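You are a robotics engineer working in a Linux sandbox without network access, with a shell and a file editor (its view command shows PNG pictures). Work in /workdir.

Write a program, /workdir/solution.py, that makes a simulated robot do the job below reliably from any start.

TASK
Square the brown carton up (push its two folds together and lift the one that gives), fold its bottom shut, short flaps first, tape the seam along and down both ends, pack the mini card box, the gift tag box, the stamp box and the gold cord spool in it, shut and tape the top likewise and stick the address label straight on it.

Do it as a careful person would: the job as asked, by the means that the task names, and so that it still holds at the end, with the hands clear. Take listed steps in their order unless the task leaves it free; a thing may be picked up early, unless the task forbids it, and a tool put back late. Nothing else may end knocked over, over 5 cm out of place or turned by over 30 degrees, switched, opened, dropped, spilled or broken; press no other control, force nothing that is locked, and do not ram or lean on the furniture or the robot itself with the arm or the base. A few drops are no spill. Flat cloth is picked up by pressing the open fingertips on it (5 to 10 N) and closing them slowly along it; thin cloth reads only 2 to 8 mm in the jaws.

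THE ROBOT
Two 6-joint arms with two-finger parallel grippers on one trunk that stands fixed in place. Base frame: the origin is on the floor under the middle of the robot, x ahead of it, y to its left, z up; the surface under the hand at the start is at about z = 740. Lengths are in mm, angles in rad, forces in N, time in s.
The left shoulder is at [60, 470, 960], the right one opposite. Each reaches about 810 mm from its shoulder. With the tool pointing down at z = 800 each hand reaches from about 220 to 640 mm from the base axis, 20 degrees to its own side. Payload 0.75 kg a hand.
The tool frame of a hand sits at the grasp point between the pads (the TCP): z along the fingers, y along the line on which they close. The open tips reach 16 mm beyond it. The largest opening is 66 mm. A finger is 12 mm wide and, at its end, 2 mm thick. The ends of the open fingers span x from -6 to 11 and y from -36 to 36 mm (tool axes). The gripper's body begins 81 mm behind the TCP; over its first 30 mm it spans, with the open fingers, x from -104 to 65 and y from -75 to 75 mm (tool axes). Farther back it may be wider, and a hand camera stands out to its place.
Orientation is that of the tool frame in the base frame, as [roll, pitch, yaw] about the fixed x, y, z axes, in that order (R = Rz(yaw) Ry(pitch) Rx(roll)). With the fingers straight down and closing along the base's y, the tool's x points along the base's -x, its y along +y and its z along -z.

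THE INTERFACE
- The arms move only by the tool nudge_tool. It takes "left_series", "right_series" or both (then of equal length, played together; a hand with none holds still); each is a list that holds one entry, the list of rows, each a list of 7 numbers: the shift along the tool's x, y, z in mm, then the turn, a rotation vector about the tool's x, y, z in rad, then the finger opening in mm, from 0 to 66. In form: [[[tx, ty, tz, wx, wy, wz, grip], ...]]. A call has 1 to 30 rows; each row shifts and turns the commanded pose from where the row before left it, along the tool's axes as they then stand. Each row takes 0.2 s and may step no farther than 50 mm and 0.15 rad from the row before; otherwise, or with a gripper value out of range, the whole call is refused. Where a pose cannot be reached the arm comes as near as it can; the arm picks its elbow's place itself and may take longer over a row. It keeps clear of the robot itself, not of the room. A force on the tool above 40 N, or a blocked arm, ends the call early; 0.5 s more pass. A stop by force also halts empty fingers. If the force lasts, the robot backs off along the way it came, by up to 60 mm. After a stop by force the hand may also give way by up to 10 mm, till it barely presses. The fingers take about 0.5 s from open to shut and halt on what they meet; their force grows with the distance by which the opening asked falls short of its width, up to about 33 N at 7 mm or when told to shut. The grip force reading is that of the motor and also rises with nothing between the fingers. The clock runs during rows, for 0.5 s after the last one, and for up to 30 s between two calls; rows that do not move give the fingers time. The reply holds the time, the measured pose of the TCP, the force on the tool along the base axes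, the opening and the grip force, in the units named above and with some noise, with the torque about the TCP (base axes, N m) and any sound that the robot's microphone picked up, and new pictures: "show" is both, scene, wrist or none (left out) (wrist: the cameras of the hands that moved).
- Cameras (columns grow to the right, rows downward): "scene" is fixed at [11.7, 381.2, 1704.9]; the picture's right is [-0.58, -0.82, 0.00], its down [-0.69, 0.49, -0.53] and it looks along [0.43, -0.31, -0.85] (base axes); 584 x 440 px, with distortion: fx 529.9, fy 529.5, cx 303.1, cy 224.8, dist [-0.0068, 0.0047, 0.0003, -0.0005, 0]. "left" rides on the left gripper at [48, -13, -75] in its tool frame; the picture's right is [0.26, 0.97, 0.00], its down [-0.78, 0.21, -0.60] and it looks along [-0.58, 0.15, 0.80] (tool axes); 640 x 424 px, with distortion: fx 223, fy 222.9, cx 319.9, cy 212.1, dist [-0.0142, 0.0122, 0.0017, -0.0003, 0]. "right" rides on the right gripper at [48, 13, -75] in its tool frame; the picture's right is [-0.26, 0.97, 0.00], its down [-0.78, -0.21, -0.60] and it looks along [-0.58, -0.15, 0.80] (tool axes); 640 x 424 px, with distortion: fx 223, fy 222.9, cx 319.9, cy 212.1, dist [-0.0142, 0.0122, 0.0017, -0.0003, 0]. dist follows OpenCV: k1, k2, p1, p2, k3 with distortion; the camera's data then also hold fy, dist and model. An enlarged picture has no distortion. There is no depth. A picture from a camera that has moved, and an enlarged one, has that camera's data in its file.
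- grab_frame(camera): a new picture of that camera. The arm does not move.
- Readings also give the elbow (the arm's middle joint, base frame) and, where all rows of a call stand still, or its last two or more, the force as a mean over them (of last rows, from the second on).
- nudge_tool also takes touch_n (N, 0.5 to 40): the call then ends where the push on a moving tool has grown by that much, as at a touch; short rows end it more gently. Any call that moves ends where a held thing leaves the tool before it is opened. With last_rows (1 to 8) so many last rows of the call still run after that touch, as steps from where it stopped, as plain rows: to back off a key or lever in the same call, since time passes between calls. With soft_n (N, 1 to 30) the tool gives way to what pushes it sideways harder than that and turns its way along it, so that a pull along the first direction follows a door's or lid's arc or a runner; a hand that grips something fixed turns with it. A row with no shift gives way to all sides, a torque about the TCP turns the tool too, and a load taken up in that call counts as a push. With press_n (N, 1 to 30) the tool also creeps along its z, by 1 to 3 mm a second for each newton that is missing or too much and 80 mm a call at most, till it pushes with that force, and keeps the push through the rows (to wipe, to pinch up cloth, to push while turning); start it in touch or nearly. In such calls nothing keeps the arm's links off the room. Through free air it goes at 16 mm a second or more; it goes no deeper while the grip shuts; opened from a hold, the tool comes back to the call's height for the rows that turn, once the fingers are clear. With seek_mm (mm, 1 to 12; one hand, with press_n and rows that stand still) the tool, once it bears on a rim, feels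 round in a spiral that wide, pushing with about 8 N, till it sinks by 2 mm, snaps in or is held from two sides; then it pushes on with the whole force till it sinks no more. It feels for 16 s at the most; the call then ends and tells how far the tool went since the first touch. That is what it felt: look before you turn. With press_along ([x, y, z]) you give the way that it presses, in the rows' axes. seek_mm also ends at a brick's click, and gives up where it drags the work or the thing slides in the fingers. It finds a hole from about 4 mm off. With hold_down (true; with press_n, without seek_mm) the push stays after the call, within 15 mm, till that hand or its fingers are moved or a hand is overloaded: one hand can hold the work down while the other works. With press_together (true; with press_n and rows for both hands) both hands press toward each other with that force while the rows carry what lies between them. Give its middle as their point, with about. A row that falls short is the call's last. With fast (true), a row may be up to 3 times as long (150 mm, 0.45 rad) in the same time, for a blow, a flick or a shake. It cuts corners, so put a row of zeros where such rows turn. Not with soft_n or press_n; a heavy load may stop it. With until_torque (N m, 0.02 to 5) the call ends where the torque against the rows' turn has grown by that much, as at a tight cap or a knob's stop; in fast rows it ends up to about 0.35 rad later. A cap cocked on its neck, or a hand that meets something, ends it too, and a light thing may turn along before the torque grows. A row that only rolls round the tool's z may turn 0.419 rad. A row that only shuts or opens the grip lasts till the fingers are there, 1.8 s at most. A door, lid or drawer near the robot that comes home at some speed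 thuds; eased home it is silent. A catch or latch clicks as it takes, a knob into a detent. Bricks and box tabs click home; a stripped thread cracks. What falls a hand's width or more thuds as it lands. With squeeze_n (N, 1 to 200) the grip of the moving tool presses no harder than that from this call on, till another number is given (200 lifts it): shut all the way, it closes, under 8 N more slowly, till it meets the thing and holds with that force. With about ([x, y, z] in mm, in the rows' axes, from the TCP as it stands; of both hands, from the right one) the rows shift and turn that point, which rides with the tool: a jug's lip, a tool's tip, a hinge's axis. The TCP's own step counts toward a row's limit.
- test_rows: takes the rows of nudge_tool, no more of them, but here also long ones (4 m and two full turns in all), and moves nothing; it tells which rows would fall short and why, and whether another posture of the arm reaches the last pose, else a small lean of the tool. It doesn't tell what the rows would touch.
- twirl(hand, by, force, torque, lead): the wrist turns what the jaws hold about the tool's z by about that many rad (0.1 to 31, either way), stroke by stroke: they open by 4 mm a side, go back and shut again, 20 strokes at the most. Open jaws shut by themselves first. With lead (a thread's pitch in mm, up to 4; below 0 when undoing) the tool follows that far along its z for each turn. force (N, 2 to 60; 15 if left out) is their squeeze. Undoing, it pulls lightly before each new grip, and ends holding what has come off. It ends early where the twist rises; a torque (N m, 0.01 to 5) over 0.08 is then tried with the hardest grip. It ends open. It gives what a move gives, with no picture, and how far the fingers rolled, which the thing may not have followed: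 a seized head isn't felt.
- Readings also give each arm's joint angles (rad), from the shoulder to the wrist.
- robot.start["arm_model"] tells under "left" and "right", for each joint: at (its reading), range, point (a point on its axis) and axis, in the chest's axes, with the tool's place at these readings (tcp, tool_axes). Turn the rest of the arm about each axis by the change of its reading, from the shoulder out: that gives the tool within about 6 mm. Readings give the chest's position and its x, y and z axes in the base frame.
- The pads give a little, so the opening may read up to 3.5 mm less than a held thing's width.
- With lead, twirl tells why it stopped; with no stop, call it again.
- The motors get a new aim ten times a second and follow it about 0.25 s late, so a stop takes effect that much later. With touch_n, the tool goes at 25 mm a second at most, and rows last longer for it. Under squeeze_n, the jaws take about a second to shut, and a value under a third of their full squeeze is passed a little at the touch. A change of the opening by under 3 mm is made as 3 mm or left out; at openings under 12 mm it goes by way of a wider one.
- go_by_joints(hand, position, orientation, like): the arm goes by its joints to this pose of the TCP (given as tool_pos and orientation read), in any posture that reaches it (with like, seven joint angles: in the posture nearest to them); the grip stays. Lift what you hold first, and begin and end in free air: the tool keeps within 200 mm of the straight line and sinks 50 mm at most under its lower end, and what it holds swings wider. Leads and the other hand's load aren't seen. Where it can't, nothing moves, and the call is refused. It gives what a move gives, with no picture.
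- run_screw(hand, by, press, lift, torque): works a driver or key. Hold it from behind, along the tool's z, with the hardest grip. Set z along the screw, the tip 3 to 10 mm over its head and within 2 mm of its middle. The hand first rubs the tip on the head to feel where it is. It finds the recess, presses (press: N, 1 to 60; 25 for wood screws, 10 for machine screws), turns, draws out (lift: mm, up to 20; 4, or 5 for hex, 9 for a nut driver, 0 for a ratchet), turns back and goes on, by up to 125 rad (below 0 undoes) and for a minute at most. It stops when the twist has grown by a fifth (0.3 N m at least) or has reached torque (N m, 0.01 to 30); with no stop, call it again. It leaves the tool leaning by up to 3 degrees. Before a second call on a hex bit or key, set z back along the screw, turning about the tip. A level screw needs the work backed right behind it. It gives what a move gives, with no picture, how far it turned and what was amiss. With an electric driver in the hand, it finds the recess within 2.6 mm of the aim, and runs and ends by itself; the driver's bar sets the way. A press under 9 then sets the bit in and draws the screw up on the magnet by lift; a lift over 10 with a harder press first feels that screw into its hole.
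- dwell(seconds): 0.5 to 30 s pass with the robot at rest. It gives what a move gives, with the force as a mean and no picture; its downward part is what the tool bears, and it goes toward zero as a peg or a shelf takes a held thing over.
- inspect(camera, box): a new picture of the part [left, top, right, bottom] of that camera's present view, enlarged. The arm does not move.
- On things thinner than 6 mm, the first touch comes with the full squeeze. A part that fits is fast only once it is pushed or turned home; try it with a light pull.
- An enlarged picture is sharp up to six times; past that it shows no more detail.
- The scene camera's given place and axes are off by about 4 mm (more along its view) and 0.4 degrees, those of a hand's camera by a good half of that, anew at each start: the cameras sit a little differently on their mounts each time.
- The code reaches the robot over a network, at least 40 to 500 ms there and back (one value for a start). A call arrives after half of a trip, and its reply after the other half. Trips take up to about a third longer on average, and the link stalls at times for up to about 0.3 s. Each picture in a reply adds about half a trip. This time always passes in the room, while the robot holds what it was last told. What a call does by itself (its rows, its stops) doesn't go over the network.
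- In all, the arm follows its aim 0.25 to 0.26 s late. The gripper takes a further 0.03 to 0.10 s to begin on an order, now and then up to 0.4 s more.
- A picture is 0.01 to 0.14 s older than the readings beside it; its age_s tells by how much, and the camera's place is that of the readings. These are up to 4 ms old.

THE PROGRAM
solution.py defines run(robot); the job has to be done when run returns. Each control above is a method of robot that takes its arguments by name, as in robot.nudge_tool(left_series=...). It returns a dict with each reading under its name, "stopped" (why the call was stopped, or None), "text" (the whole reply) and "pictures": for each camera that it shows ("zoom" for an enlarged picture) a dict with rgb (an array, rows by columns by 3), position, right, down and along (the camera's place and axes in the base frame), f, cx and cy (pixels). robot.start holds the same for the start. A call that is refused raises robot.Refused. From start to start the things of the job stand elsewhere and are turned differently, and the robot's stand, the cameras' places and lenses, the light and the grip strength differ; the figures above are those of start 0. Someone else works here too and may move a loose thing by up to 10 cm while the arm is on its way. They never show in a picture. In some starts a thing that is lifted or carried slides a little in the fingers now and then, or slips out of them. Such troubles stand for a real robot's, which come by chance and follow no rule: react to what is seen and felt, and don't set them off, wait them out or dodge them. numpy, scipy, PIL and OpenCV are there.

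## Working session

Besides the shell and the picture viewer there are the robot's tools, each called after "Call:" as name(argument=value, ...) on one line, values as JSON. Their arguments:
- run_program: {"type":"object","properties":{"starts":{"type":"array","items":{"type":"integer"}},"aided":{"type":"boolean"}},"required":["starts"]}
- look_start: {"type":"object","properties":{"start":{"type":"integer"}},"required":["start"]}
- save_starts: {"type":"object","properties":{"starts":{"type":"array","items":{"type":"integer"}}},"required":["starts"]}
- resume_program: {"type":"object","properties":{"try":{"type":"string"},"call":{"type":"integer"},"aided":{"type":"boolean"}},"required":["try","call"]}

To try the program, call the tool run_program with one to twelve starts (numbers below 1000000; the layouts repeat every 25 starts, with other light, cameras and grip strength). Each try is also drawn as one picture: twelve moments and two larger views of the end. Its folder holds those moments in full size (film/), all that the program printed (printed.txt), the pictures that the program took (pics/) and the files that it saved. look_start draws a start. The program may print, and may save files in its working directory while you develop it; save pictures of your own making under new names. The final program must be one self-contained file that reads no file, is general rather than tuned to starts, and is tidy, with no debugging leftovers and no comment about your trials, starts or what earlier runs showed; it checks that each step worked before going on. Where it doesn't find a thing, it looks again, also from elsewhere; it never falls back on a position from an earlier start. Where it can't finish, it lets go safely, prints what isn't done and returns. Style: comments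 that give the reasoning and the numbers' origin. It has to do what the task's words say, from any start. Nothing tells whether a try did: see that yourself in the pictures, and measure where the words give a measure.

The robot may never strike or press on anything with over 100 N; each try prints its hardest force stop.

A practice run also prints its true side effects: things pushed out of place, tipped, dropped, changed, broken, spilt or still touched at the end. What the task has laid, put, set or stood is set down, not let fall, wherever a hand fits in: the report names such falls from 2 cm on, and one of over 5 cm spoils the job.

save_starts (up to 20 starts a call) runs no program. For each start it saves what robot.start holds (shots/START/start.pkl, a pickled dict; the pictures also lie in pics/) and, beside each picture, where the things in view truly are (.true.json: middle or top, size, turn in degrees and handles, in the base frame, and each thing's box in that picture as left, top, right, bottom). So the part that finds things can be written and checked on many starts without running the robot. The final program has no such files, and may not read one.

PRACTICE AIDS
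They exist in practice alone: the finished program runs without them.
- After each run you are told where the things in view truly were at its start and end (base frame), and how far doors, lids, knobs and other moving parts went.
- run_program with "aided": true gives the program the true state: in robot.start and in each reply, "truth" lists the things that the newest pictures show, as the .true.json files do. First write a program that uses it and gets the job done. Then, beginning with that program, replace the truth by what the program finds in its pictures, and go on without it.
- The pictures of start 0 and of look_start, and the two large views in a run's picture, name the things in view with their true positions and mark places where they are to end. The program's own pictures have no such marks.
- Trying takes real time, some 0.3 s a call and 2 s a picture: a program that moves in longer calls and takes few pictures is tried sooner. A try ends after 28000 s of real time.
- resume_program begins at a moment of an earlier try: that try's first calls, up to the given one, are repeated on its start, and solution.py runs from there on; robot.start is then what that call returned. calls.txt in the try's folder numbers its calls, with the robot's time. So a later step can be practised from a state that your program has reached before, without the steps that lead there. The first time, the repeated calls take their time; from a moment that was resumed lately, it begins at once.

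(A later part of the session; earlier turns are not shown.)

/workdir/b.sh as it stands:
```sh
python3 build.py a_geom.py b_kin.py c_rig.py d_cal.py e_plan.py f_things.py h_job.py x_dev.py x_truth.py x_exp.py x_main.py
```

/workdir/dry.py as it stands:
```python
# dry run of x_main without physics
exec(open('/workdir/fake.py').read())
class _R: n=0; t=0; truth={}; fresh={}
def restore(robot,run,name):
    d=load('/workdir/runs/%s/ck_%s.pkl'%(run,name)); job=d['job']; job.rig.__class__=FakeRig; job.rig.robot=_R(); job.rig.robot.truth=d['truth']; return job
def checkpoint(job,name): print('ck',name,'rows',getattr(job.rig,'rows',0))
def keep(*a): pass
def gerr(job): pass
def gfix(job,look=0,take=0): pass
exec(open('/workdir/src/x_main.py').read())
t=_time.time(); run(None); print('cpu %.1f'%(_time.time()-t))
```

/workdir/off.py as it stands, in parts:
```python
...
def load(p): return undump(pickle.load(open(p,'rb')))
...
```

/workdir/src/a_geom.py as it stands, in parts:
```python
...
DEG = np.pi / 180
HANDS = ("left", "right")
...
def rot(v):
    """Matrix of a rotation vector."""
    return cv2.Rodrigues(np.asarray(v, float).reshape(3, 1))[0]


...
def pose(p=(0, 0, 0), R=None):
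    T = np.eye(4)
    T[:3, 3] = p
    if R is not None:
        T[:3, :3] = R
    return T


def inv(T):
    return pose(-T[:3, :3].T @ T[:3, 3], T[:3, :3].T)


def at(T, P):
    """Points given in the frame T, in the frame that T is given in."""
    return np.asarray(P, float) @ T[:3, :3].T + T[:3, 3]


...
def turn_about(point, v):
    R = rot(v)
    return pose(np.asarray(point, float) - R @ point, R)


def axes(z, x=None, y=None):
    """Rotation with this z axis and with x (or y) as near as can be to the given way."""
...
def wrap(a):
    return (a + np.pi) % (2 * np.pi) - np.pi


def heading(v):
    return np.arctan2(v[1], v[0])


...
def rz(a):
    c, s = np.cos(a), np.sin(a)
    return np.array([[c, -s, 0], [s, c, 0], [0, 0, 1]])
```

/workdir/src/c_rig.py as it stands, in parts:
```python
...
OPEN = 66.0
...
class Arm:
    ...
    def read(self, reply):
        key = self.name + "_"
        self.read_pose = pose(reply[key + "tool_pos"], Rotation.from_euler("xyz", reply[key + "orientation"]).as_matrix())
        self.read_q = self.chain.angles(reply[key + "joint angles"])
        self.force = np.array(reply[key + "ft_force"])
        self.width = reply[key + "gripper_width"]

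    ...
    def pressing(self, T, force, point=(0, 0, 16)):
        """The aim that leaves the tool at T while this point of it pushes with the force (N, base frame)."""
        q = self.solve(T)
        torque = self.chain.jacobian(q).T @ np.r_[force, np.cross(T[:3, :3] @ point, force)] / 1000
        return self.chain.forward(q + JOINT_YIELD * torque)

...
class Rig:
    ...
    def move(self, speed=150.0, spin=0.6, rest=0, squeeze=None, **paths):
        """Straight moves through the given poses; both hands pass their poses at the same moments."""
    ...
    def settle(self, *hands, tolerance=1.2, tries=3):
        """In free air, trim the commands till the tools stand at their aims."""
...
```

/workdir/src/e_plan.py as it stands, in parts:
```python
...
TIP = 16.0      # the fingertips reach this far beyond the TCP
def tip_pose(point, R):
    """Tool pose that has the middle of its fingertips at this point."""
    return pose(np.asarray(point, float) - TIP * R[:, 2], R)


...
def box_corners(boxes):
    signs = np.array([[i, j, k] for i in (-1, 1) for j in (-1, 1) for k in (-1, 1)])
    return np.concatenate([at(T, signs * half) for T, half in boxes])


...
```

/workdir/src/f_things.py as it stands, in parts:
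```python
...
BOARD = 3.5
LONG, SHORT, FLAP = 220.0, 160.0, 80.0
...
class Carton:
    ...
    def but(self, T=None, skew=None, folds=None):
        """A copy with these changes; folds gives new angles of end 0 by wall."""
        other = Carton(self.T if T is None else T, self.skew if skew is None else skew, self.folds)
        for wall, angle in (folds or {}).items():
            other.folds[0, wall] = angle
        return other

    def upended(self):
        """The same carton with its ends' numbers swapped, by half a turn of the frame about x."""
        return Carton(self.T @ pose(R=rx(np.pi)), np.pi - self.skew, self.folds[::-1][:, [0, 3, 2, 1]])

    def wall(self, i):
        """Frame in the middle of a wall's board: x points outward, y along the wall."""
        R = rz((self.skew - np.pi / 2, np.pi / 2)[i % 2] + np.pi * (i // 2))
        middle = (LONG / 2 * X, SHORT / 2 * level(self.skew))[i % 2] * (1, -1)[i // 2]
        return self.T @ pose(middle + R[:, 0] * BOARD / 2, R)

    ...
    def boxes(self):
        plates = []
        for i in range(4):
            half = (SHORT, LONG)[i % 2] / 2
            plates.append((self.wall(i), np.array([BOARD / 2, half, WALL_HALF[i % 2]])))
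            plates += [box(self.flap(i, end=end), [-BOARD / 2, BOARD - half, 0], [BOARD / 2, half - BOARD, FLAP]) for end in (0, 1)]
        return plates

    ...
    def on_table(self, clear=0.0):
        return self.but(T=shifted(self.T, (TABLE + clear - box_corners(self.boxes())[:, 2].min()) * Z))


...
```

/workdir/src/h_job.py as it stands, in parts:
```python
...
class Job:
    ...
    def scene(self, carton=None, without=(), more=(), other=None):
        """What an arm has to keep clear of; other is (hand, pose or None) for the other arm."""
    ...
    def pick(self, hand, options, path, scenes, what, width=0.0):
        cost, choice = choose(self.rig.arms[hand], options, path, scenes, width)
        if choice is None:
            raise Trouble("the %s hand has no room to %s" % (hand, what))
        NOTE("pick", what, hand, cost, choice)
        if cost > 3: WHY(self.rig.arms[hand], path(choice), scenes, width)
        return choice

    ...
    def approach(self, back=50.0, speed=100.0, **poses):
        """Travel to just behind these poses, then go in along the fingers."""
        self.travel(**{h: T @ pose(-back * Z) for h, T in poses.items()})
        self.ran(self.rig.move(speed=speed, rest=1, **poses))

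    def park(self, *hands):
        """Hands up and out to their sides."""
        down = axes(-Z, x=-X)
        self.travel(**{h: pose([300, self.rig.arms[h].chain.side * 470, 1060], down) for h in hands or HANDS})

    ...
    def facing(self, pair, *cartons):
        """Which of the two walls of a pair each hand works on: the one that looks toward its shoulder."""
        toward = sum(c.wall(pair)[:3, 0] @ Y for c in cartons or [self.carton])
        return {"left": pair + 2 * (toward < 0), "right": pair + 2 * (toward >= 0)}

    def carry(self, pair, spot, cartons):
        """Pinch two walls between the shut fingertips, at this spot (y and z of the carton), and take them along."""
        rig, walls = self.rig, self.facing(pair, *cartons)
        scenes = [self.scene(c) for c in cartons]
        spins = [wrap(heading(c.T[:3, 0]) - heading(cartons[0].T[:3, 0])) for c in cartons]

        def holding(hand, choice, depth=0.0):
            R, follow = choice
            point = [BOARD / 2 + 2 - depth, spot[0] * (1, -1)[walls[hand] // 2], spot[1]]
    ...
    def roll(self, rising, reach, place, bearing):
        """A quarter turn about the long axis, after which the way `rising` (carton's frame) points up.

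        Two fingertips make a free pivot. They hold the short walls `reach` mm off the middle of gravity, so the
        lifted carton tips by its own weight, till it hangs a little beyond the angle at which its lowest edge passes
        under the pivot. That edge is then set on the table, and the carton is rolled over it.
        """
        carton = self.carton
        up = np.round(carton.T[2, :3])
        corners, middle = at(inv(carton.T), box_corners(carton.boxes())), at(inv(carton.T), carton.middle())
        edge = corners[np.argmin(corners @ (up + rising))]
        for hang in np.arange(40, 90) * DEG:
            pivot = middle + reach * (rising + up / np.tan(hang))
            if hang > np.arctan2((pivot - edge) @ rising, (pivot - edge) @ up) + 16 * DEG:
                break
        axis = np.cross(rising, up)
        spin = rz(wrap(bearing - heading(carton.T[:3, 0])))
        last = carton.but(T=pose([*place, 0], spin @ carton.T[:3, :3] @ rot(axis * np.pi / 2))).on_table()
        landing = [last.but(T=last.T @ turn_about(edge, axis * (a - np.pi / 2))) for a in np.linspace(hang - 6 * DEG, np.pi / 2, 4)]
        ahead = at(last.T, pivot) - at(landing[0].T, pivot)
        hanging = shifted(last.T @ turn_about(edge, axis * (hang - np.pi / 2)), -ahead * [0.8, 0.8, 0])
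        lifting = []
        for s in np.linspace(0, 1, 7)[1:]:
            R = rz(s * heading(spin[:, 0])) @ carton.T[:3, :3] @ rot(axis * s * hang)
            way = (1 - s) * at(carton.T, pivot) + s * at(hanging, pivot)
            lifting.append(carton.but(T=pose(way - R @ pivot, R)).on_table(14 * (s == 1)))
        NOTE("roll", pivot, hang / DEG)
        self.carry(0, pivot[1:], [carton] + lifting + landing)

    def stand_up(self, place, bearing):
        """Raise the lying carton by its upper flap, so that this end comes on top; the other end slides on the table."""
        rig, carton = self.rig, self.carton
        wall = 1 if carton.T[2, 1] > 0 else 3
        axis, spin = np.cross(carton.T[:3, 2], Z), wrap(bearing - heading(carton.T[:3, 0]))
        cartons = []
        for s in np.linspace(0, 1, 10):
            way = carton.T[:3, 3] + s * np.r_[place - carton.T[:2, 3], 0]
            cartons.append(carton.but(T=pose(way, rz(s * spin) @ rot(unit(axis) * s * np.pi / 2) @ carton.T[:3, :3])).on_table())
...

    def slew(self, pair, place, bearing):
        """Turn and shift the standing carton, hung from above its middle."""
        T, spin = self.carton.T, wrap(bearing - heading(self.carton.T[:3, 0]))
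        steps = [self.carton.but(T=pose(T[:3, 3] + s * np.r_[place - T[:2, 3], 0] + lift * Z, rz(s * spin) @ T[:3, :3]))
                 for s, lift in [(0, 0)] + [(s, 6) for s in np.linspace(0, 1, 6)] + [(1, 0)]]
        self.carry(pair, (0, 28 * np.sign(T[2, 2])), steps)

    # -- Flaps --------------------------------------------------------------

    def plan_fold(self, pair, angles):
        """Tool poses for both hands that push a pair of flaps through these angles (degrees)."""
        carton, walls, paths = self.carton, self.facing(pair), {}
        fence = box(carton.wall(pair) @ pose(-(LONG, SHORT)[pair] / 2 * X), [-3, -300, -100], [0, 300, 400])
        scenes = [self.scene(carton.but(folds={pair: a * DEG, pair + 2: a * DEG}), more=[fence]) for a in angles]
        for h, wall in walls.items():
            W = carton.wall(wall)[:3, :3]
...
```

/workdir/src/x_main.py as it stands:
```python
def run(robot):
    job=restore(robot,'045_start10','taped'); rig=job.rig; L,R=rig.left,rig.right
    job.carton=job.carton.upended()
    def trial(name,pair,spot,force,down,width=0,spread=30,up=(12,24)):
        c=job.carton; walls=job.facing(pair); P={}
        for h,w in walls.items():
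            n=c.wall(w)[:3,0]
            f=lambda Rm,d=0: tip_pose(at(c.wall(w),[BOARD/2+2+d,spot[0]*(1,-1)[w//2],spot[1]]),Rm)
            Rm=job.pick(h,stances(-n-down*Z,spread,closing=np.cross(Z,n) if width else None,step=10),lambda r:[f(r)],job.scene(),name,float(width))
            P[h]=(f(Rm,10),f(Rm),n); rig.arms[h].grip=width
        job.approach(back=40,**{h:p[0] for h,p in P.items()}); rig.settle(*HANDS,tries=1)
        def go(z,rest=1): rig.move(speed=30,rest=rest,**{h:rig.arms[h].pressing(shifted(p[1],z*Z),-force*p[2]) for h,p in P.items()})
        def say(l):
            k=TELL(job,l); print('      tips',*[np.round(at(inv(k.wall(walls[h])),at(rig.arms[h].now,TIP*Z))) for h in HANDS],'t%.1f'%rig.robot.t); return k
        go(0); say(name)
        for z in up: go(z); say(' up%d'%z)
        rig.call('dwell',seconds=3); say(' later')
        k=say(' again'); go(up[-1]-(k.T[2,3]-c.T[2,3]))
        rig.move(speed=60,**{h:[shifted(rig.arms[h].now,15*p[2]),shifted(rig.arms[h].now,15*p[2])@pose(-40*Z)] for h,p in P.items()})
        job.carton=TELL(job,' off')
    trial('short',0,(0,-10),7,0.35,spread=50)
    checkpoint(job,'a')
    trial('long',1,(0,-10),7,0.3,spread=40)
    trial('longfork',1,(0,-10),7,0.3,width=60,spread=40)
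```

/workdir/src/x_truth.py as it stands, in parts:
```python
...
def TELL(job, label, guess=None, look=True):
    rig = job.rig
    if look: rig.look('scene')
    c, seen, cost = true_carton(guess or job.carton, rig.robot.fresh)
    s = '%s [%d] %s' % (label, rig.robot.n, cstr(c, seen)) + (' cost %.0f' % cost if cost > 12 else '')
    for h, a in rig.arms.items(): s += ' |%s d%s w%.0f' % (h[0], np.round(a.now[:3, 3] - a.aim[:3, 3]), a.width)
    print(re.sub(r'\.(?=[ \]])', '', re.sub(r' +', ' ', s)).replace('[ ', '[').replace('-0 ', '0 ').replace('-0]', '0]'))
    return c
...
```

```bash
cd /workdir
python3 - <<'E'
s=open('src/h_job.py').read()
a=s.index("    def carry(self"); b=s.index("    def stand_up(self")
new='''    def roll(self, pair, rising, place, bearing):
        """A quarter turn of the carton that stands with its shut end up; the way `rising` (its frame) comes to point up.

        Only the pads have friction, so each open hand straddles an edge and presses one pad's end on a wall, near the
        corner that is to rise. That makes a free pivot: the lifted carton tips by its own weight, till it hangs beyond
        the angle at which its lowest edge passes under the pivot. That edge is set down, and the carton rolled over it.
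        """
        rig, carton = self.rig, self.carton
        up = np.round(carton.T[2, :3])
        corners, middle = at(inv(carton.T), box_corners(carton.boxes())), at(inv(carton.T), carton.middle())
        edge = corners[np.argmin(corners @ (up + rising))]
        pivot = rising * ((SHORT, LONG)[pair] / 2 - 17) + up * 26
        hang = np.arctan2((pivot - middle) @ rising, (pivot - middle) @ up)
        axis, spin = np.cross(rising, up), wrap(bearing - heading(carton.T[:3, 0]))
        last = carton.but(T=pose([*place, 0], rz(spin) @ carton.T[:3, :3] @ rot(axis * np.pi / 2))).on_table()
        landing = [last.but(T=last.T @ turn_about(edge, axis * (a - np.pi / 2))) for a in np.linspace(hang - 6 * DEG, np.pi / 2, 4)]
        hanging = at(landing[0].T, pivot) - 0.3 * (at(last.T, pivot) - at(landing[0].T, pivot))
        cartons = [carton]
        for s in np.linspace(0, 1, 7)[1:]:
            R = rz(s * s * spin) @ carton.T[:3, :3] @ rot(axis * min(1.0, 1.3 * s) * hang)
            way = (1 - s * s) * at(carton.T, pivot) + s * s * hanging
            cartons.append(carton.but(T=pose(way - R @ pivot, R)).on_table(12 * (s > 0.8)))
        cartons += landing
        walls, scenes = self.facing(pair, *cartons), [self.scene(c) for c in cartons]
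        turns = [np.arctan2(c.T[2, :3] @ rising, c.T[2, :3] @ up) for c in cartons]

        def holding(hand, choice, off=0.0):
            round_, follow, tilt, slant, side = choice
            poses = []
            for c, turn in zip(cartons, turns):
                n = c.wall(walls[hand])[:3, 0]
                point = at(c.T, pivot)
                point = point + n * (n @ (c.wall(walls[hand])[:3, 3] - point) + BOARD / 2 + off)
                free = c.T[:3, :3] @ rot(-axis * (round_ * DEG + (1 - follow) * turn)) @ up
                across = np.sin(tilt * DEG) * free - np.cos(tilt * DEG) * n
                z = rot(across * slant * DEG) @ (-np.cos(tilt * DEG) * free - np.sin(tilt * DEG) * n)
                poses.append(tip_pose(point + across * OPEN / 2, axes(z, y=side * across)))
            return poses

        options = [(((a + 90 * (1 - follow) / 2 - 45) / 60) ** 2 + (slant / 25) ** 2 + abs(tilt - 42) / 20 + 0.3 * follow, (a, follow, tilt, slant, side))
                   for follow in (0, 0.5, 1) for a in range(-15, 106, 15) if a + 90 * (1 - follow) <= 105
                   for tilt in (42, 50) for slant in (-30, -15, 0, 15, 30) for side in (1, -1)]
        choices = {h: self.pick(h, options, lambda c: holding(h, c, 3), scenes, "take hold of the carton", OPEN) for h in HANDS}
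        rig.left.grip = rig.right.grip = OPEN
        self.approach(back=40, **{h: holding(h, c, 8)[0] for h, c in choices.items()})
        rig.settle(*HANDS, tries=1)
        paths = {h: [rig.arms[h].pressing(T, -7 * c.wall(walls[h])[:3, 0], [0, -choice[-1] * OPEN / 2, TIP])
                     for T, c in zip(holding(h, choice), cartons)] for h, choice in choices.items()}
        rig.move(speed=30, rest=1, **{h: p[0] for h, p in paths.items()})
        def say(l, g):
            k = TELL(self, l, g); print('      pads', *[np.round(at(inv(k.T), at(rig.arms[h].now, [0, -choices[h][-1] * OPEN / 2, TIP])) - pivot) for h in HANDS]); return k
        say("squeezed", carton)
        for k in range(1, len(cartons)):
            rig.move(speed=80, **{h: p[k] for h, p in paths.items()})
            got = say("  plan %s %d" % (np.round(cartons[k].T[:3, 3]), turns[k] / DEG), cartons[k])
            assert abs(got.T[2, 3] - cartons[k].T[2, 3]) < 15 and abs(np.arctan2(got.T[2, :3] @ rising, got.T[2, :3] @ up) - turns[k]) < 0.4
        self.carton = last
        away = {h: holding(h, c, 10)[-1] for h, c in choices.items()}
        rig.move(speed=60, **{h: [T, T @ pose(-40 * Z)] for h, T in away.items()})
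        self.carton = TELL(self, "turned")

'''
s=s[:a]+new+s[b:]
a=s.index("    def slew(self"); b=s.index("    # -- Flaps")
s=s[:a]+s[b:]
open('src/h_job.py','w').write(s)
open('src/x_main.py','w').write('''def run(robot):
    job=restore(robot,'045_start10','taped'); rig=job.rig; L,R=rig.left,rig.right
    job.carton=job.carton.upended()
    near=-np.sign(job.carton.T[0,1])*Y
    job.roll(0,near,np.array([505,-10]),-90*DEG)
    checkpoint(job,'lying')
    job.park('left')
    job.stand_up(np.array([430,0]),-90*DEG)
    job.park()
    job.carton=TELL(job,'parked')
    checkpoint(job,'open2')
''')
E
sh b.sh; python3 dry.py | grep -v pads
```

```text
   pick take hold of the carton left 1.05 (0,0,42,0,-1)
   pick take hold of the carton right 0.77 (15,0,42,0,1)
  !! jump left [ -61.    8.  102.   13.   28. -108.] [-58.   7. 103.   0.  27. -90.]
ck lying rows 118
   pick take the carton by a flap right 5.02 (0,30,-1)
       #0 short 10 ball[ 0 0 -200] at[ 173 -136 886] strain 0.0[ 71 38 118 -137 76 72]
  !! jump right [  60.   22.  101. -101.   24.   40.] [ 58.  21.  98. -83.  20.  23.]
ck open2 rows 253
cpu 1.9
```

Call:
resume_program(try="045_start10", call=245, aided=true)

```text
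start 10: the program crashed; ended at 470 s after 15 calls; force stops 0; side effects: swap right is still touched; swap left is still touched; picture: runs/048_start10/film.png
truly, at the start (base frame, mm): brown carton middle [498.0, 40.0, 742.0], turned -90.0 degrees; mini card box middle [588.0, 295.0, 761.0], turned -88.0 degrees; brown carton inside top [453.0, 40.0, 823.0], turned -90.0 degrees; gift tag box middle [498.0, 290.0, 758.0], turned -93.0 degrees; stamp box middle [410.0, 338.0, 759.0], turned -86.0 degrees; gold cord spool middle [410.0, 243.0, 761.0], turned 90.0 degrees; address label middle [447.0, -495.0, 815.0], turned -90.0 degrees; goods tray middle [498.0, 295.0, 745.0], turned -90.0 degrees; brown carton back bottom flap middle [407.0, -120.0, 751.0], turned to 0.0 degrees (shut 90.0, open 0.0); brown carton right bottom flap middle [411.0, -150.0, 745.0], turned to -0.0 degrees (shut 90.0, open 0.0); brown carton front bottom flap middle [407.0, 40.0, 742.0], turned to 0.0 degrees (shut 90.0, open 0.0); brown carton left bottom flap middle [411.0, 70.0, 748.0], turned to 0.0 degrees (shut 90.0, open 0.0); brown carton back wall middle [498.0, -120.0, 751.0], turned to 178.0 degrees (shut 90.0, open 0.0); brown carton right wall middle [498.0, -150.0, 745.0], turned to 2.0 degrees (shut 90.0, open 0.0); brown carton left wall middle [498.0, 70.0, 748.0], turned to 2.0 degrees (shut 90.0, open 0.0); brown carton back top flap middle [589.0, -120.0, 751.0], turned to 0.0 degrees (shut 90.0, open 0.0)
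truly, at the end (base frame, mm): brown carton middle [346.0, -37.0, 949.0], turned -74.0 degrees; mini card box middle [588.0, 295.0, 761.0], turned -88.0 degrees; gift tag box middle [498.0, 290.0, 758.0], turned -93.0 degrees; stamp box middle [410.0, 338.0, 759.0], turned -86.0 degrees; gold cord spool middle [410.0, 243.0, 761.0], turned 90.0 degrees; address label middle [447.0, -495.0, 815.0], turned -90.0 degrees; brown carton right bottom flap middle [453.0, -77.0, 939.0], turned to 90.0 degrees (shut 90.0, open 0.0); brown carton right wall middle [439.0, -122.0, 899.0], turned to 92.2 degrees (shut 90.0, open 0.0); brown carton left wall middle [378.0, 93.0, 904.0], turned to 92.2 degrees (shut 90.0, open 0.0); brown carton front bottom flap middle [406.0, -20.0, 966.0], turned to 90.2 degrees (shut 90.0, open 0.0); brown carton back bottom flap middle [468.0, 5.0, 919.0], turned to 90.3 degrees (shut 90.0, open 0.0); brown carton right top flap middle [390.0, -135.0, 828.0], turned to 0.0 degrees (shut 90.0, open 0.0); brown carton left top flap middle [329.0, 80.0, 833.0], turned to -0.0 degrees (shut 90.0, open 0.0); brown carton front top flap middle [295.0, -50.0, 874.0], turned to 1.1 degrees (shut 90.0, open 0.0); brown carton back wall middle [472.0, 8.0, 854.0], turned to 87.8 degrees (shut 90.0, open 0.0); brown carton back top flap middle [421.0, -5.0, 780.0], turned to -0.3 degrees (shut 90.0, open 0.0)
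truly, parts that move: brown carton back bottom flap turns from 90 (shut) to 0 (open) degrees: 0 at the start, 0 to 90.3 on the way, 90.3 at the end; brown carton right bottom flap turns from 90 (shut) to 0 (open) degrees: -0 at the start, -0 to 90 on the way, 90 at the end; brown carton front bottom flap turns from 90 (shut) to 0 (open) degrees: 0 at the start, 0 to 90.3 on the way, 90.2 at the end; brown carton left bottom flap turns from 90 (shut) to 0 (open) degrees: 0 at the start, 0 to 90 on the way, 90 at the end; brown carton back wall turns from 90 (shut) to 0 (open) degrees: 178 at the start, 87.8 to 178 on the way, 87.8 at the end; brown carton right wall turns from 90 (shut) to 0 (open) degrees: 2 at the start, 2 to 92.2 on the way, 92.2 at the end; brown carton left wall turns from 90 (shut) to 0 (open) degrees: 2 at the start, 2 to 92.2 on the way, 92.2 at the end; brown carton back top flap turns from 90 (shut) to 0 (open) degrees: 0 at the start, -0.3 to 0 on the way, -0.3 at the end
   pick take hold of the carton left 1.05 (0,0,42,0,-1)
   pick take hold of the carton right 0.77 (15,0,42,0,1)
squeezed [250] K[426 -11 871] hd -35 up[0 0 -57] skew 88 F0[0,1,0,?] F1[90,90,90,90] |l d[-15 -4 -3] w66 |r d[19 -19 0] w66
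      pads [-107.    6.   -1.] [119.  -6.  -1.]
 plan [426 -18 887] 12 [252] K[423 -17 886] hd -37 up[1 11 -56] skew 88 F0[0,1,0,?] F1[90,90,90,90] |l d[-15 -4 -6] w66 |r d[17 -21 -2] w66
      pads [-108.    6.   -2.] [118.  -6.   0.]
 plan [421 -24 896] 25 [254] K[418 -22 895] hd -41 up[0 21 -53] skew 88 F0[0,1,0,?] F1[90,90,?,90] |l d[-11 -3 -5] w66 |r d[17 -22 -3] w66
      pads [-107.    4.   -3.] [119.  -6.  -4.]
 plan [413 -29 897] 38 [256] K[415 -25 899] hd -49 up[0 29 -49] skew 88 F0[0,1,0,0] F1[?,90,?,90] |l d[-5 0 -5] w66 |r d[19 -22 -2] w66
      pads [-107.    4.   -4.] [119.  -6.  -5.]
 plan [401 -30 891] 51 [258] K[412 -21 896] hd -60 up[0 32 -47] skew 88 F0[0,1,0,0] F1[?,90,?,90] |l d[-1 4 -5] w66 |r d[18 -19 -1] w66
      pads [-108.    3.   -5.] [118.  -6.  -6.]
 plan [388 -24 895] 58 [260] K[409 -15 902] hd -74 up[-1 33 -47] skew 88 F0[0,1,0,0] F1[?,90,?,90] |l d[4 7 -3] w66 |r d[15 -16 -4] w66
      pads [-109.    3.   -5.] [117.  -6.  -6.]
Traceback (most recent call last):
  File "solution.py", line 1448, in run
    job.roll(0,near,np.array([505,-10]),-90*DEG)
    ~~~~~~~~^^^^^^^^^^^^^^^^^^^^^^^^^^^^^^^^^^^^
  File "solution.py", line 1071, in roll
    assert abs(got.T[2, 3] - cartons[k].T[2, 3]) < 15 and abs(np.arctan2(got.T[2, :3] @ rising, got.T[2, :3] @ up) - turns[k]) < 0.4
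           ^^^^^^^^^^^^^^^^^^^^^^^^^^^^^^^^^^^^^^^^^^^^^^^^^^^^^^^^^^^^^^^^^^^^^^^^^^^^^^^^^^^^^^^^^^^^^^^^^^^^^^^^^^^^^^^^^^^^^^^^^
AssertionError
```

```bash
cd /workdir && python3 - <<'E'
s=open('src/h_job.py').read()
s=s.replace("""        hang = np.arctan2((pivot - middle) @ rising, (pivot - middle) @ up)
""","""        hang = 64 * DEG
""")
s=s.replace("""corners, middle = at(inv(carton.T), box_corners(carton.boxes())), at(inv(carton.T), carton.middle())""","""corners = at(inv(carton.T), box_corners(carton.boxes()))""")
s=s.replace("rot(axis * min(1.0, 1.3 * s) * hang)","rot(axis * s * hang)")
s=s.replace(".on_table(12 * (s > 0.8)))",".on_table(14 * (s > 0.6)))")
s=s.replace("""            round_, follow, tilt, slant, side = choice""","""            round_, tilt, slant, side = choice""")
s=s.replace("""(round_ * DEG + (1 - follow) * turn))""","""(round_ * DEG + turn - np.clip(1.2 * (turn - 22 * DEG), 0, 50 * DEG)))""")
a=s.index("        options = [(((a + 90"); b=s.index("        choices = {h: self.pick(h, options, lambda c: holding(h, c, 3)")
s=s[:a]+"""        options = [(((a - 25) / 60) ** 2 + (slant / 25) ** 2 + abs(tilt - 42) / 20, (a, tilt, slant, side))
                   for a in range(-15, 66, 10) for tilt in (42, 50) for slant in (-30, -15, 0, 15, 30) for side in (1, -1)]
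"""+s[b:]
open('src/h_job.py','w').write(s)
E
sh b.sh; python3 dry.py | grep -v pads
```

```text
   pick take hold of the carton left 1.27 (45,42,0,-1)
   pick take hold of the carton right 0.64 (35,42,0,1)
  !! jump left [ -66.    8.  101.   38.   34. -115.] [-61.   7. 103.  22.  29. -97.]
ck lying rows 123
   pick take the carton by a flap right 5.01 (0,30,-1)
       #0 short 10 ball[ 0 0 -200] at[ 173 -136 886] strain 0.0[ 71 38 118 -137 76 72]
  !! jump right [  60.   22.  101. -101.   24.   40.] [ 58.  21.  98. -83.  20.  23.]
ck open2 rows 266
cpu 1.9
```

Call:
resume_program(try="045_start10", call=245, aided=true)

```text
start 10: the program ran to its end; ended at 515 s after 45 calls; force stops 0; side effects: none; picture: runs/049_start10/film.png
truly, at the start (base frame, mm): brown carton middle [498.0, 40.0, 742.0], turned -90.0 degrees; mini card box middle [588.0, 295.0, 761.0], turned -88.0 degrees; brown carton inside top [453.0, 40.0, 823.0], turned -90.0 degrees; gift tag box middle [498.0, 290.0, 758.0], turned -93.0 degrees; stamp box middle [410.0, 338.0, 759.0], turned -86.0 degrees; gold cord spool middle [410.0, 243.0, 761.0], turned 90.0 degrees; address label middle [447.0, -495.0, 815.0], turned -90.0 degrees; goods tray middle [498.0, 295.0, 745.0], turned -90.0 degrees; brown carton back bottom flap middle [407.0, -120.0, 751.0], turned to 0.0 degrees (shut 90.0, open 0.0); brown carton right bottom flap middle [411.0, -150.0, 745.0], turned to -0.0 degrees (shut 90.0, open 0.0); brown carton front bottom flap middle [407.0, 40.0, 742.0], turned to 0.0 degrees (shut 90.0, open 0.0); brown carton left bottom flap middle [411.0, 70.0, 748.0], turned to 0.0 degrees (shut 90.0, open 0.0); brown carton back wall middle [498.0,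 -120.0, 751.0], turned to 178.0 degrees (shut 90.0, open 0.0); brown carton right wall middle [498.0, -150.0, 745.0], turned to 2.0 degrees (shut 90.0, open 0.0); brown carton left wall middle [498.0, 70.0, 748.0], turned to 2.0 degrees (shut 90.0, open 0.0); brown carton back top flap middle [589.0, -120.0, 751.0], turned to 0.0 degrees (shut 90.0, open 0.0)
truly, at the end (base frame, mm): brown carton middle [512.0, -9.0, 792.0], turned -91.0 degrees; mini card box middle [588.0, 295.0, 761.0], turned -88.0 degrees; gift tag box middle [498.0, 290.0, 758.0], turned -93.0 degrees; stamp box middle [410.0, 338.0, 759.0], turned -86.0 degrees; gold cord spool middle [410.0, 243.0, 761.0], turned 90.0 degrees; address label middle [447.0, -495.0, 815.0], turned -90.0 degrees; label feeder middle [473.0, -495.0, 777.0], turned -90.0 degrees; red tape gun middle [512.0, -335.0, 769.0], turned 8.0 degrees; goods tray middle [498.0, 295.0, 745.0], turned -90.0 degrees; brown carton right top flap middle [429.0, -117.0, 880.0], turned to 0.0 degrees (shut 90.0, open 0.0); brown carton left top flap middle [432.0, 107.0, 880.0], turned to -0.0 degrees (shut 90.0, open 0.0)
truly, parts that move: brown carton back bottom flap turns from 90 (shut) to 0 (open) degrees: 0 at the start, 0 to 90.3 on the way, 90.2 at the end; brown carton right bottom flap turns from 90 (shut) to 0 (open) degrees: -0 at the start, -0 to 90 on the way, 90 at the end; brown carton front bottom flap turns from 90 (shut) to 0 (open) degrees: 0 at the start, 0 to 90.3 on the way, 90.2 at the end; brown carton left bottom flap turns from 90 (shut) to 0 (open) degrees: 0 at the start, 0 to 90 on the way, 89.9 at the end; brown carton back wall turns from 90 (shut) to 0 (open) degrees: 178 at the start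, 87.8 to 178 on the way, 87.8 at the end; brown carton right wall turns from 90 (shut) to 0 (open) degrees: 2 at the start, 2 to 92.2 on the way, 92.2 at the end; brown carton left wall turns from 90 (shut) to 0 (open) degrees: 2 at the start, 2 to 92.2 on the way, 92.2 at the end; brown carton back top flap turns from 90 (shut) to 0 (open) degrees: 0 at the start, -0.2 to 1.3 on the way, 1.2 at the end
w66 |r d[17 -21 -4] w66
      pads [-107.    5.   -4.] [118.  -5.  -1.]
 plan [424 -25 897] 31 [256] K[423 -23 896] hd -49 up[0 28 -50] skew 88 F0[0,1,0,?] F1[90,90,?,90] |l d[-4 1 -3] w66 |r d[18 -22 -3] w66
      pads [-107.    4.   -4.] [118.  -5.  -2.]
 plan [419 -26 910] 42 [258] K[413 -26 905] hd -59 up[0 41 -41] skew 88 F0[0,1,0,0] F1[?,90,?,90] |l d[2 5 -5] w66 |r d[18 -20 -4] w66
      pads [-108.    3.   -6.] [119.  -5.  -4.]
 plan [411 -22 903] 53 [260] K[397 -24 897] hd -72 up[0 50 -27] skew 88 F0[0,1,0,0] F1[?,90,?,90] |l d[4 7 -5] w66 |r d[15 -18 -4] w66
      pads [-109.    4.   -6.] [117.  -3.  -5.]
 plan [400 -10 890] 63 [262] K[382 -9 887] hd -89 up[-1 55 -17] skew 88 F0[0,1,0,0] F1[?,90,?,90] |l d[9 12 -3] w66 |r d[9 -14 -5] w66
      pads [-110.    3.   -8.] [116.  -3.  -6.]
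 plan [438 -10 884] 57 [264] K[423 -9 881] hd -90 up[0 52 -23] skew 88 F0[0,1,0,0] F1[?,90,?,90] |l d[13 14 -2] w66 |r d[9 -14 -2] w66
      pads [-111.    4.   -7.] [114.  -2.  -5.]
 plan [464 -10 870] 68 [266] K[452 -10 868] hd -90 up[0 54 -18] skew 88 F0[0,1,0,0] F1[?,90,?,?] |l d[13 17 -2] w66 |r d[9 -17 -3] w66
      pads [-111.    4.   -8.] [114.  -2.  -6.]
 plan [486 -10 851] 79 [268] K[481 -9 850] hd -90 up[-1 56 -12] skew 88 F0[0,1,0,0] F1[?,?,?,?] |l d[15 20 -2] w66 |r d[13 -19 -2] w66
      pads [-110.    3.   -8.] [114.  -2.  -6.]
 plan [505 -10 828] 89 [270] K[500 -10 829] hd -90 up[-1 57 -2] skew 88 F0[0,1,0,1] F1[?,?,?,?] |l d[17 22 0] w66 |r d[14 -22 -1] w66
      pads [-111.    4.   -8.] [113.  -0.  -7.]
turned [272] K[496 -11 824] hd -90 up[0 57 0] skew 88 F0[0,1,0,1] F1[?,90,?,?] |l d[-2 0 -6] w66 |r d[-2 -1 0] w66
== checkpoint lying at call 272, t=480.7
   pick take the carton by a flap right 2.37 (-20,30,-1)
gripped [279] K[495 -10 824] hd -89 up[0 57 0] skew 88 F0[0,0,0,1] F1[?,?,?,?] |l d[-2 0 0] w66 |r d[1 1 -1] w3
 plan [474 -7 838] [281] K[476 -7 838] hd -90 up[0 50 28] skew 88 F0[0,0,0,1] F1[?,?,?,90] |l d[-2 0 0] w66 |r d[1 2 -2] w3
 plan [452 -4 826] [283] K[456 -8 827] hd -90 up[0 31 48] skew 88 F0[0,0,0,1] F1[?,90,90,90] |l d[-2 0 0] w66 |r d[1 -1 2] w3
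 plan [430 0 793] [285] K[430 -5 794] hd -91 up[0 1 57] skew 88 F0[0,1,0,1] F1[?,?,90,90] |l d[-2 0 0] w66 |r d[2 -2 4] w2
stood [288] K[431 -5 792] hd -91 up[0 0 57] skew 88 F0[0,1,0,1] F1[?,?,90,90] |l d[-2 0 0] w66 |r d[0 0 -1] w36
parked [290] K[430 -5 792] hd -91 up[0 0 57] skew 88 F0[0,?,0,?] F1[?,?,?,?] |l d[-2 0 0] w66 |r d[2 -1 -2] w36
== checkpoint open2 at call 290, t=514.9
```

```bash
cd /workdir
python3 - <<'E'
import json,glob,numpy as np
for n in range(25):
    T={}
    for f in glob.glob('/workdir/shots/%d/pics/000_*.true.json'%n):
        for t in json.load(open(f))['things']: T[t['name']]=t
    g=lambda k: '%4d %4d %4d'%(*T[k]['centre'][:2],T[k]['yaw']) if k in T else ' '*14
    print('%2d'%n,'|'.join(g(k) for k in ('brown carton','goods tray','red tape gun','address label','mini card box','gift tag box','stamp box','gold cord spool')), [T[k]['size'] for k in ('mini card box',) if k in T][0][:1] if 'mini card box' in T else '')
print(sorted(set(t['name'] for f in glob.glob('/workdir/shots/*/pics/000_*.true.json') for t in json.load(open(f))['things'] if 'carton' not in t['name'])))
E
```

```text
 0  409  135 -105| 486  411  -74|              | 396 -424  -85| 572  436  -72| 487  406  -77| 389  427  -70| 416  336  106 [120.0]
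 1  378  127  -97| 437  383  -98|              | 331 -429  -70| 526  371  -96| 436  378 -101| 355  438  -94| 342  344   82 [120.0]
 2  469  -43  -76|              | 451 -383    4| 381 -545  -81| 532  256  -88| 442  252  -93| 354  300  -86| 354  205   90 [120.0]
 3  493   77  -98| 516  344  -98|              | 456 -461  -95| 605  332  -96| 515  339 -101| 434  399  -94| 421  305   82 [120.0]
 4  364  157  -82| 398  431  -81|              | 357 -382  -90| 487  445  -79| 399  426  -84| 304  460  -77| 319  366   99 [120.0]
 5  475   57  -97| 464  311  -79|              | 389 -504 -105| 552  329  -77| 465  306  -82| 369  336  -75| 388  243  101 [120.0]
 6  470  208  -80| 504  457  -95|              | 459 -347  -88| 593  449  -93| 503  452  -98| 420  508  -91| 411  413   85 [120.0]
 7  488  144  -83| 504  410  -76|              | 442 -415 -101| 591  432  -74| 505  405  -79| 408  431  -72| 431  338  104 [120.0]
 8  434  131 -108| 427  381  -98|              | 335 -395  -92| 516  368  -96| 426  376 -101| 346  437  -94| 333  343   82 [120.0]
 9  444   69  -78| 445  363  -87|              | 401 -443  -98| 535  368  -85| 445  358  -90| 354  401  -83| 360  306   93 [120.0]
10  498   40  -90| 498  295  -90|              | 447 -495  -90| 588  295  -88| 498  290  -93| 410  338  -86| 410  243   90 [120.0]
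11  485   12  -89| 514  278  -88|              | 422 -536  -72| 604  281  -86| 514  273  -91| 425  319  -84| 428  224   92 [120.0]
12  423   40 -105| 483  287  -83|              | 377 -493  -98| 572  298  -81| 483  282  -86| 390  319  -79| 402  224   97 [120.0]
13  424  158  -76| 452  443 -103| 464 -173   -5| 403 -336  -91| 540  424 -101| 451  439 -106| 376  504  -99| 355  412   77 [120.0]
14  469  -40  -74| 477  245  -96|              | 371 -535  -91| 567  236  -94| 477  240  -99| 394  296  -92| 384  202   84 [120.0]
15  449  155  -87| 456  463 -115| 434 -192    7| 366 -361 -110| 537  424 -113| 454  458 -118| 395  539 -111| 354  454   65 [120.0]
16  458   50 -104| 511  298  -97|              | 431 -538  -77| 600  287  -95| 510  293 -100| 429  351  -93| 417  257   83 [120.0]
17  487  180  -89| 528  448 -107| 489 -197   -1| 428 -383  -57| 614  421 -105| 526  443 -110| 456  514 -103| 429  424   73 [120.0]
18  448  137  -86| 454  395 -106|              | 376 -417 -118| 540  370 -104| 452  390 -109| 381  461 -102| 355  370   74 [120.0]
19  466  109  -95| 507  402 -102| 478 -239    3| 435 -397  -89| 595  383 -100| 506  397 -105| 430  462  -98| 410  370   78 [120.0]
20  432   30  -90| 415  282  -88|              | 346 -517  -98| 505  285  -86| 416  277  -91| 326  322  -84| 329  227   92 [120.0]
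21  399   60  -84| 390  323  -92|              | 347 -482  -93| 480  320  -90| 390  318  -95| 304  370  -88| 300  275   88 [120.0]
22  499  164 -103| 497  412  -91|              | 452 -426 -104| 587  411  -89| 497  407  -94| 409  456  -87| 408  361   89 [120.0]
23  478  129  -94| 499  398  -98| 492 -220  -10| 421 -430  -71| 588  386  -96| 498  393 -101| 417  452  -94| 405  358   82 [120.0]
24               | 517  453  -78|              | 426 -381  -79| 605  472  -76| 518  448  -81| 422  476  -74| 442  383  102 [120.0]
['address label', 'gift tag box', 'gold cord spool', 'goods tray', 'label feeder', 'mini card box', 'red t-shirt', 'red tape gun', 'shirt basket', 'stamp box']
```

```bash
cd /workdir && grep -E "^(a[0-9]|held|swung|short|off|creased)" runs/036_start10/printed.txt | cut -c1-140 | tail -22; grep -E "^(left off|fork|right off)" runs/037_start10/printed.txt | cut -c1-140; ls runs/041_start10/pics | head -3; python3 - <<'E'
exec(open('/workdir/off.py').read())
im=cv2.imread('/workdir/start0/pics/000_left.png'); cv2.imwrite('/workdir/v/m.png',cv2.resize(im,None,fx=1.5,fy=1.5))
E
```

```text
a125 [116] K[387 -8 871] hd -90 up[0 0 57] skew 87 F0[0,-1,128,-1] F1[?,-2,0,?] |l d[-3 -6 9] w0 |r d[-5 5 -4] w3
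a140 [118] K[387 -8 871] hd -90 up[0 0 57] skew 87 F0[0,0,148,-1] F1[?,-2,0,?] |l d[-2 -5 6] w0 |r d[-5 7 -3] w3
creased [120] K[387 -8 871] hd -90 up[0 0 57] skew 87 F0[0,0,149,-1] F1[?,-2,0,?] |l d[-2 -5 6] w0 |r d[-5 7 -3] w3
off [124] K[391 -6 871] hd -91 up[0 0 57] skew 88 F0[0,0,89,-1] F1[?,?,0,0] |l d[1 -2 2] w0 |r d[0 2 -3] w36
a15 [130] K[388 -6 872] hd -92 up[0 0 57] skew 88 F0[11,0,89,-1] F1[0,?,0,?] |l d[2 3 -3] w2 |r d[4 -6 -1] w0
a35 [132] K[389 -5 871] hd -91 up[0 0 57] skew 88 F0[28,0,89,-1] F1[0,?,0,?] |l d[3 3 -3] w2 |r d[8 -7 3] w0
a60 [134] K[385 -5 871] hd -92 up[0 0 57] skew 89 F0[52,0,89,-1] F1[0,-2,?,?] |l d[0 3 -3] w2 |r d[11 -9 7] w0
a90 [136] K[384 -4 871] hd -93 up[0 0 57] skew 90 F0[89,0,89,-1] F1[0,-2,?,?] |l d[-2 1 -1] w2 |r d[10 -5 9] w0
a110 [138] K[383 -5 871] hd -93 up[0 0 57] skew 90 F0[114,0,89,-1] F1[0,-2,?,?] |l d[-3 -1 -1] w2 |r d[5 -1 10] w0
a125 [140] K[383 -4 871] hd -93 up[0 0 57] skew 90 F0[132,0,89,-1] F1[0,-2,?,?] |l d[-4 -2 0] w2 |r d[-1 5 6] w0
a140 [142] K[384 -4 871] hd -93 up[0 0 57] skew 90 F0[143,0,89,-1] F1[0,-1,?,?] |l d[-5 -4 1] w2 |r d[0 8 10] w0
creased [144] K[384 -4 871] hd -93 up[0 0 57] skew 90 F0[143,0,89,-1] F1[0,-1,?,?] |l d[-5 -4 1] w2 |r d[0 8 10] w0
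off [148] K[386 -8 871] hd -93 up[0 0 57] skew 91 F0[85,0,88,-1] F1[0,?,?,1] |l d[0 0 -2] w36 |r d[2 -2 -2] w0
swung [157] K[429 -7 871] hd -36 up[0 0 57] skew 88 F0[85,0,88,-1] F1[0,?,?,1] |l d[-3 0 0] w36 |r d[1 0 2] w36
a8 [161] K[431 -5 871] hd -37 up[0 0 57] skew 88 F0[85,5,88,7] F1[?,0,?,1] |l d[9 9 -1] w0 |r d[0 -1 1] w0
a15 [163] K[434 -3 871] hd -37 up[0 0 57] skew 88 F0[85,10,88,16] F1[?,1,?,0] |l d[17 17 2] w0 |r d[0 -1 1] w0
a25 [165] K[434 -3 871] hd -38 up[0 0 57] skew 88 F0[85,14,88,26] F1[?,1,?,0] |l d[23 21 3] w0 |r d[1 -1 3] w0
a40 [167] K[431 -7 871] hd -38 up[0 0 57] skew 89 F0[86,19,88,43] F1[?,-1,?,4] |l d[28 25 6] w0 |r d[1 -1 3] w0
a60 [169] K[430 -9 871] hd -38 up[0 0 57] skew 89 F0[88,39,89,64] F1[?,-1,?,5] |l d[27 22 11] w0 |r d[1 -2 3] w0
a80 [171] K[429 -10 871] hd -38 up[0 0 57] skew 89 F0[89,68,89,82] F1[?,-2,?,5] |l d[21 15 15] w0 |r d[2 1 7] w0
a90 [173] K[429 -9 871] hd -38 up[0 0 57] skew 89 F0[90,86,90,90] F1[?,-2,?,5] |l d[19 11 14] w0 |r d[3 2 10] w0
held [175] K[429 -9 871] hd -38 up[0 0 57] skew 89 F0[90,87,90,90] F1[?,-2,?,5] |l d[18 10 13] w0 |r d[3 2 10] w0
left off [179] K[433 -19 871] hd -36 up[0 0 57] skew 92 F0[90,51,90,90] F1[0,?,?,2] |l d[2 0 1] w0 |r d[-3 7 10] w0
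fork [182] K[433 -19 871] hd -36 up[0 0 57] skew 92 F0[90,90,90,90] F1[?,?,0,2] |l d[11 -1 31] w36 |r d[-3 6 10] w0
right off [184] K[431 -22 871] hd -36 up[0 0 57] skew 92 F0[90,90,90,90] F1[?,-3,0,?] |l d[9 -4 30] w36 |r d[0 0 0] w0
222_scene.json
222_scene.png
230_scene.json
```

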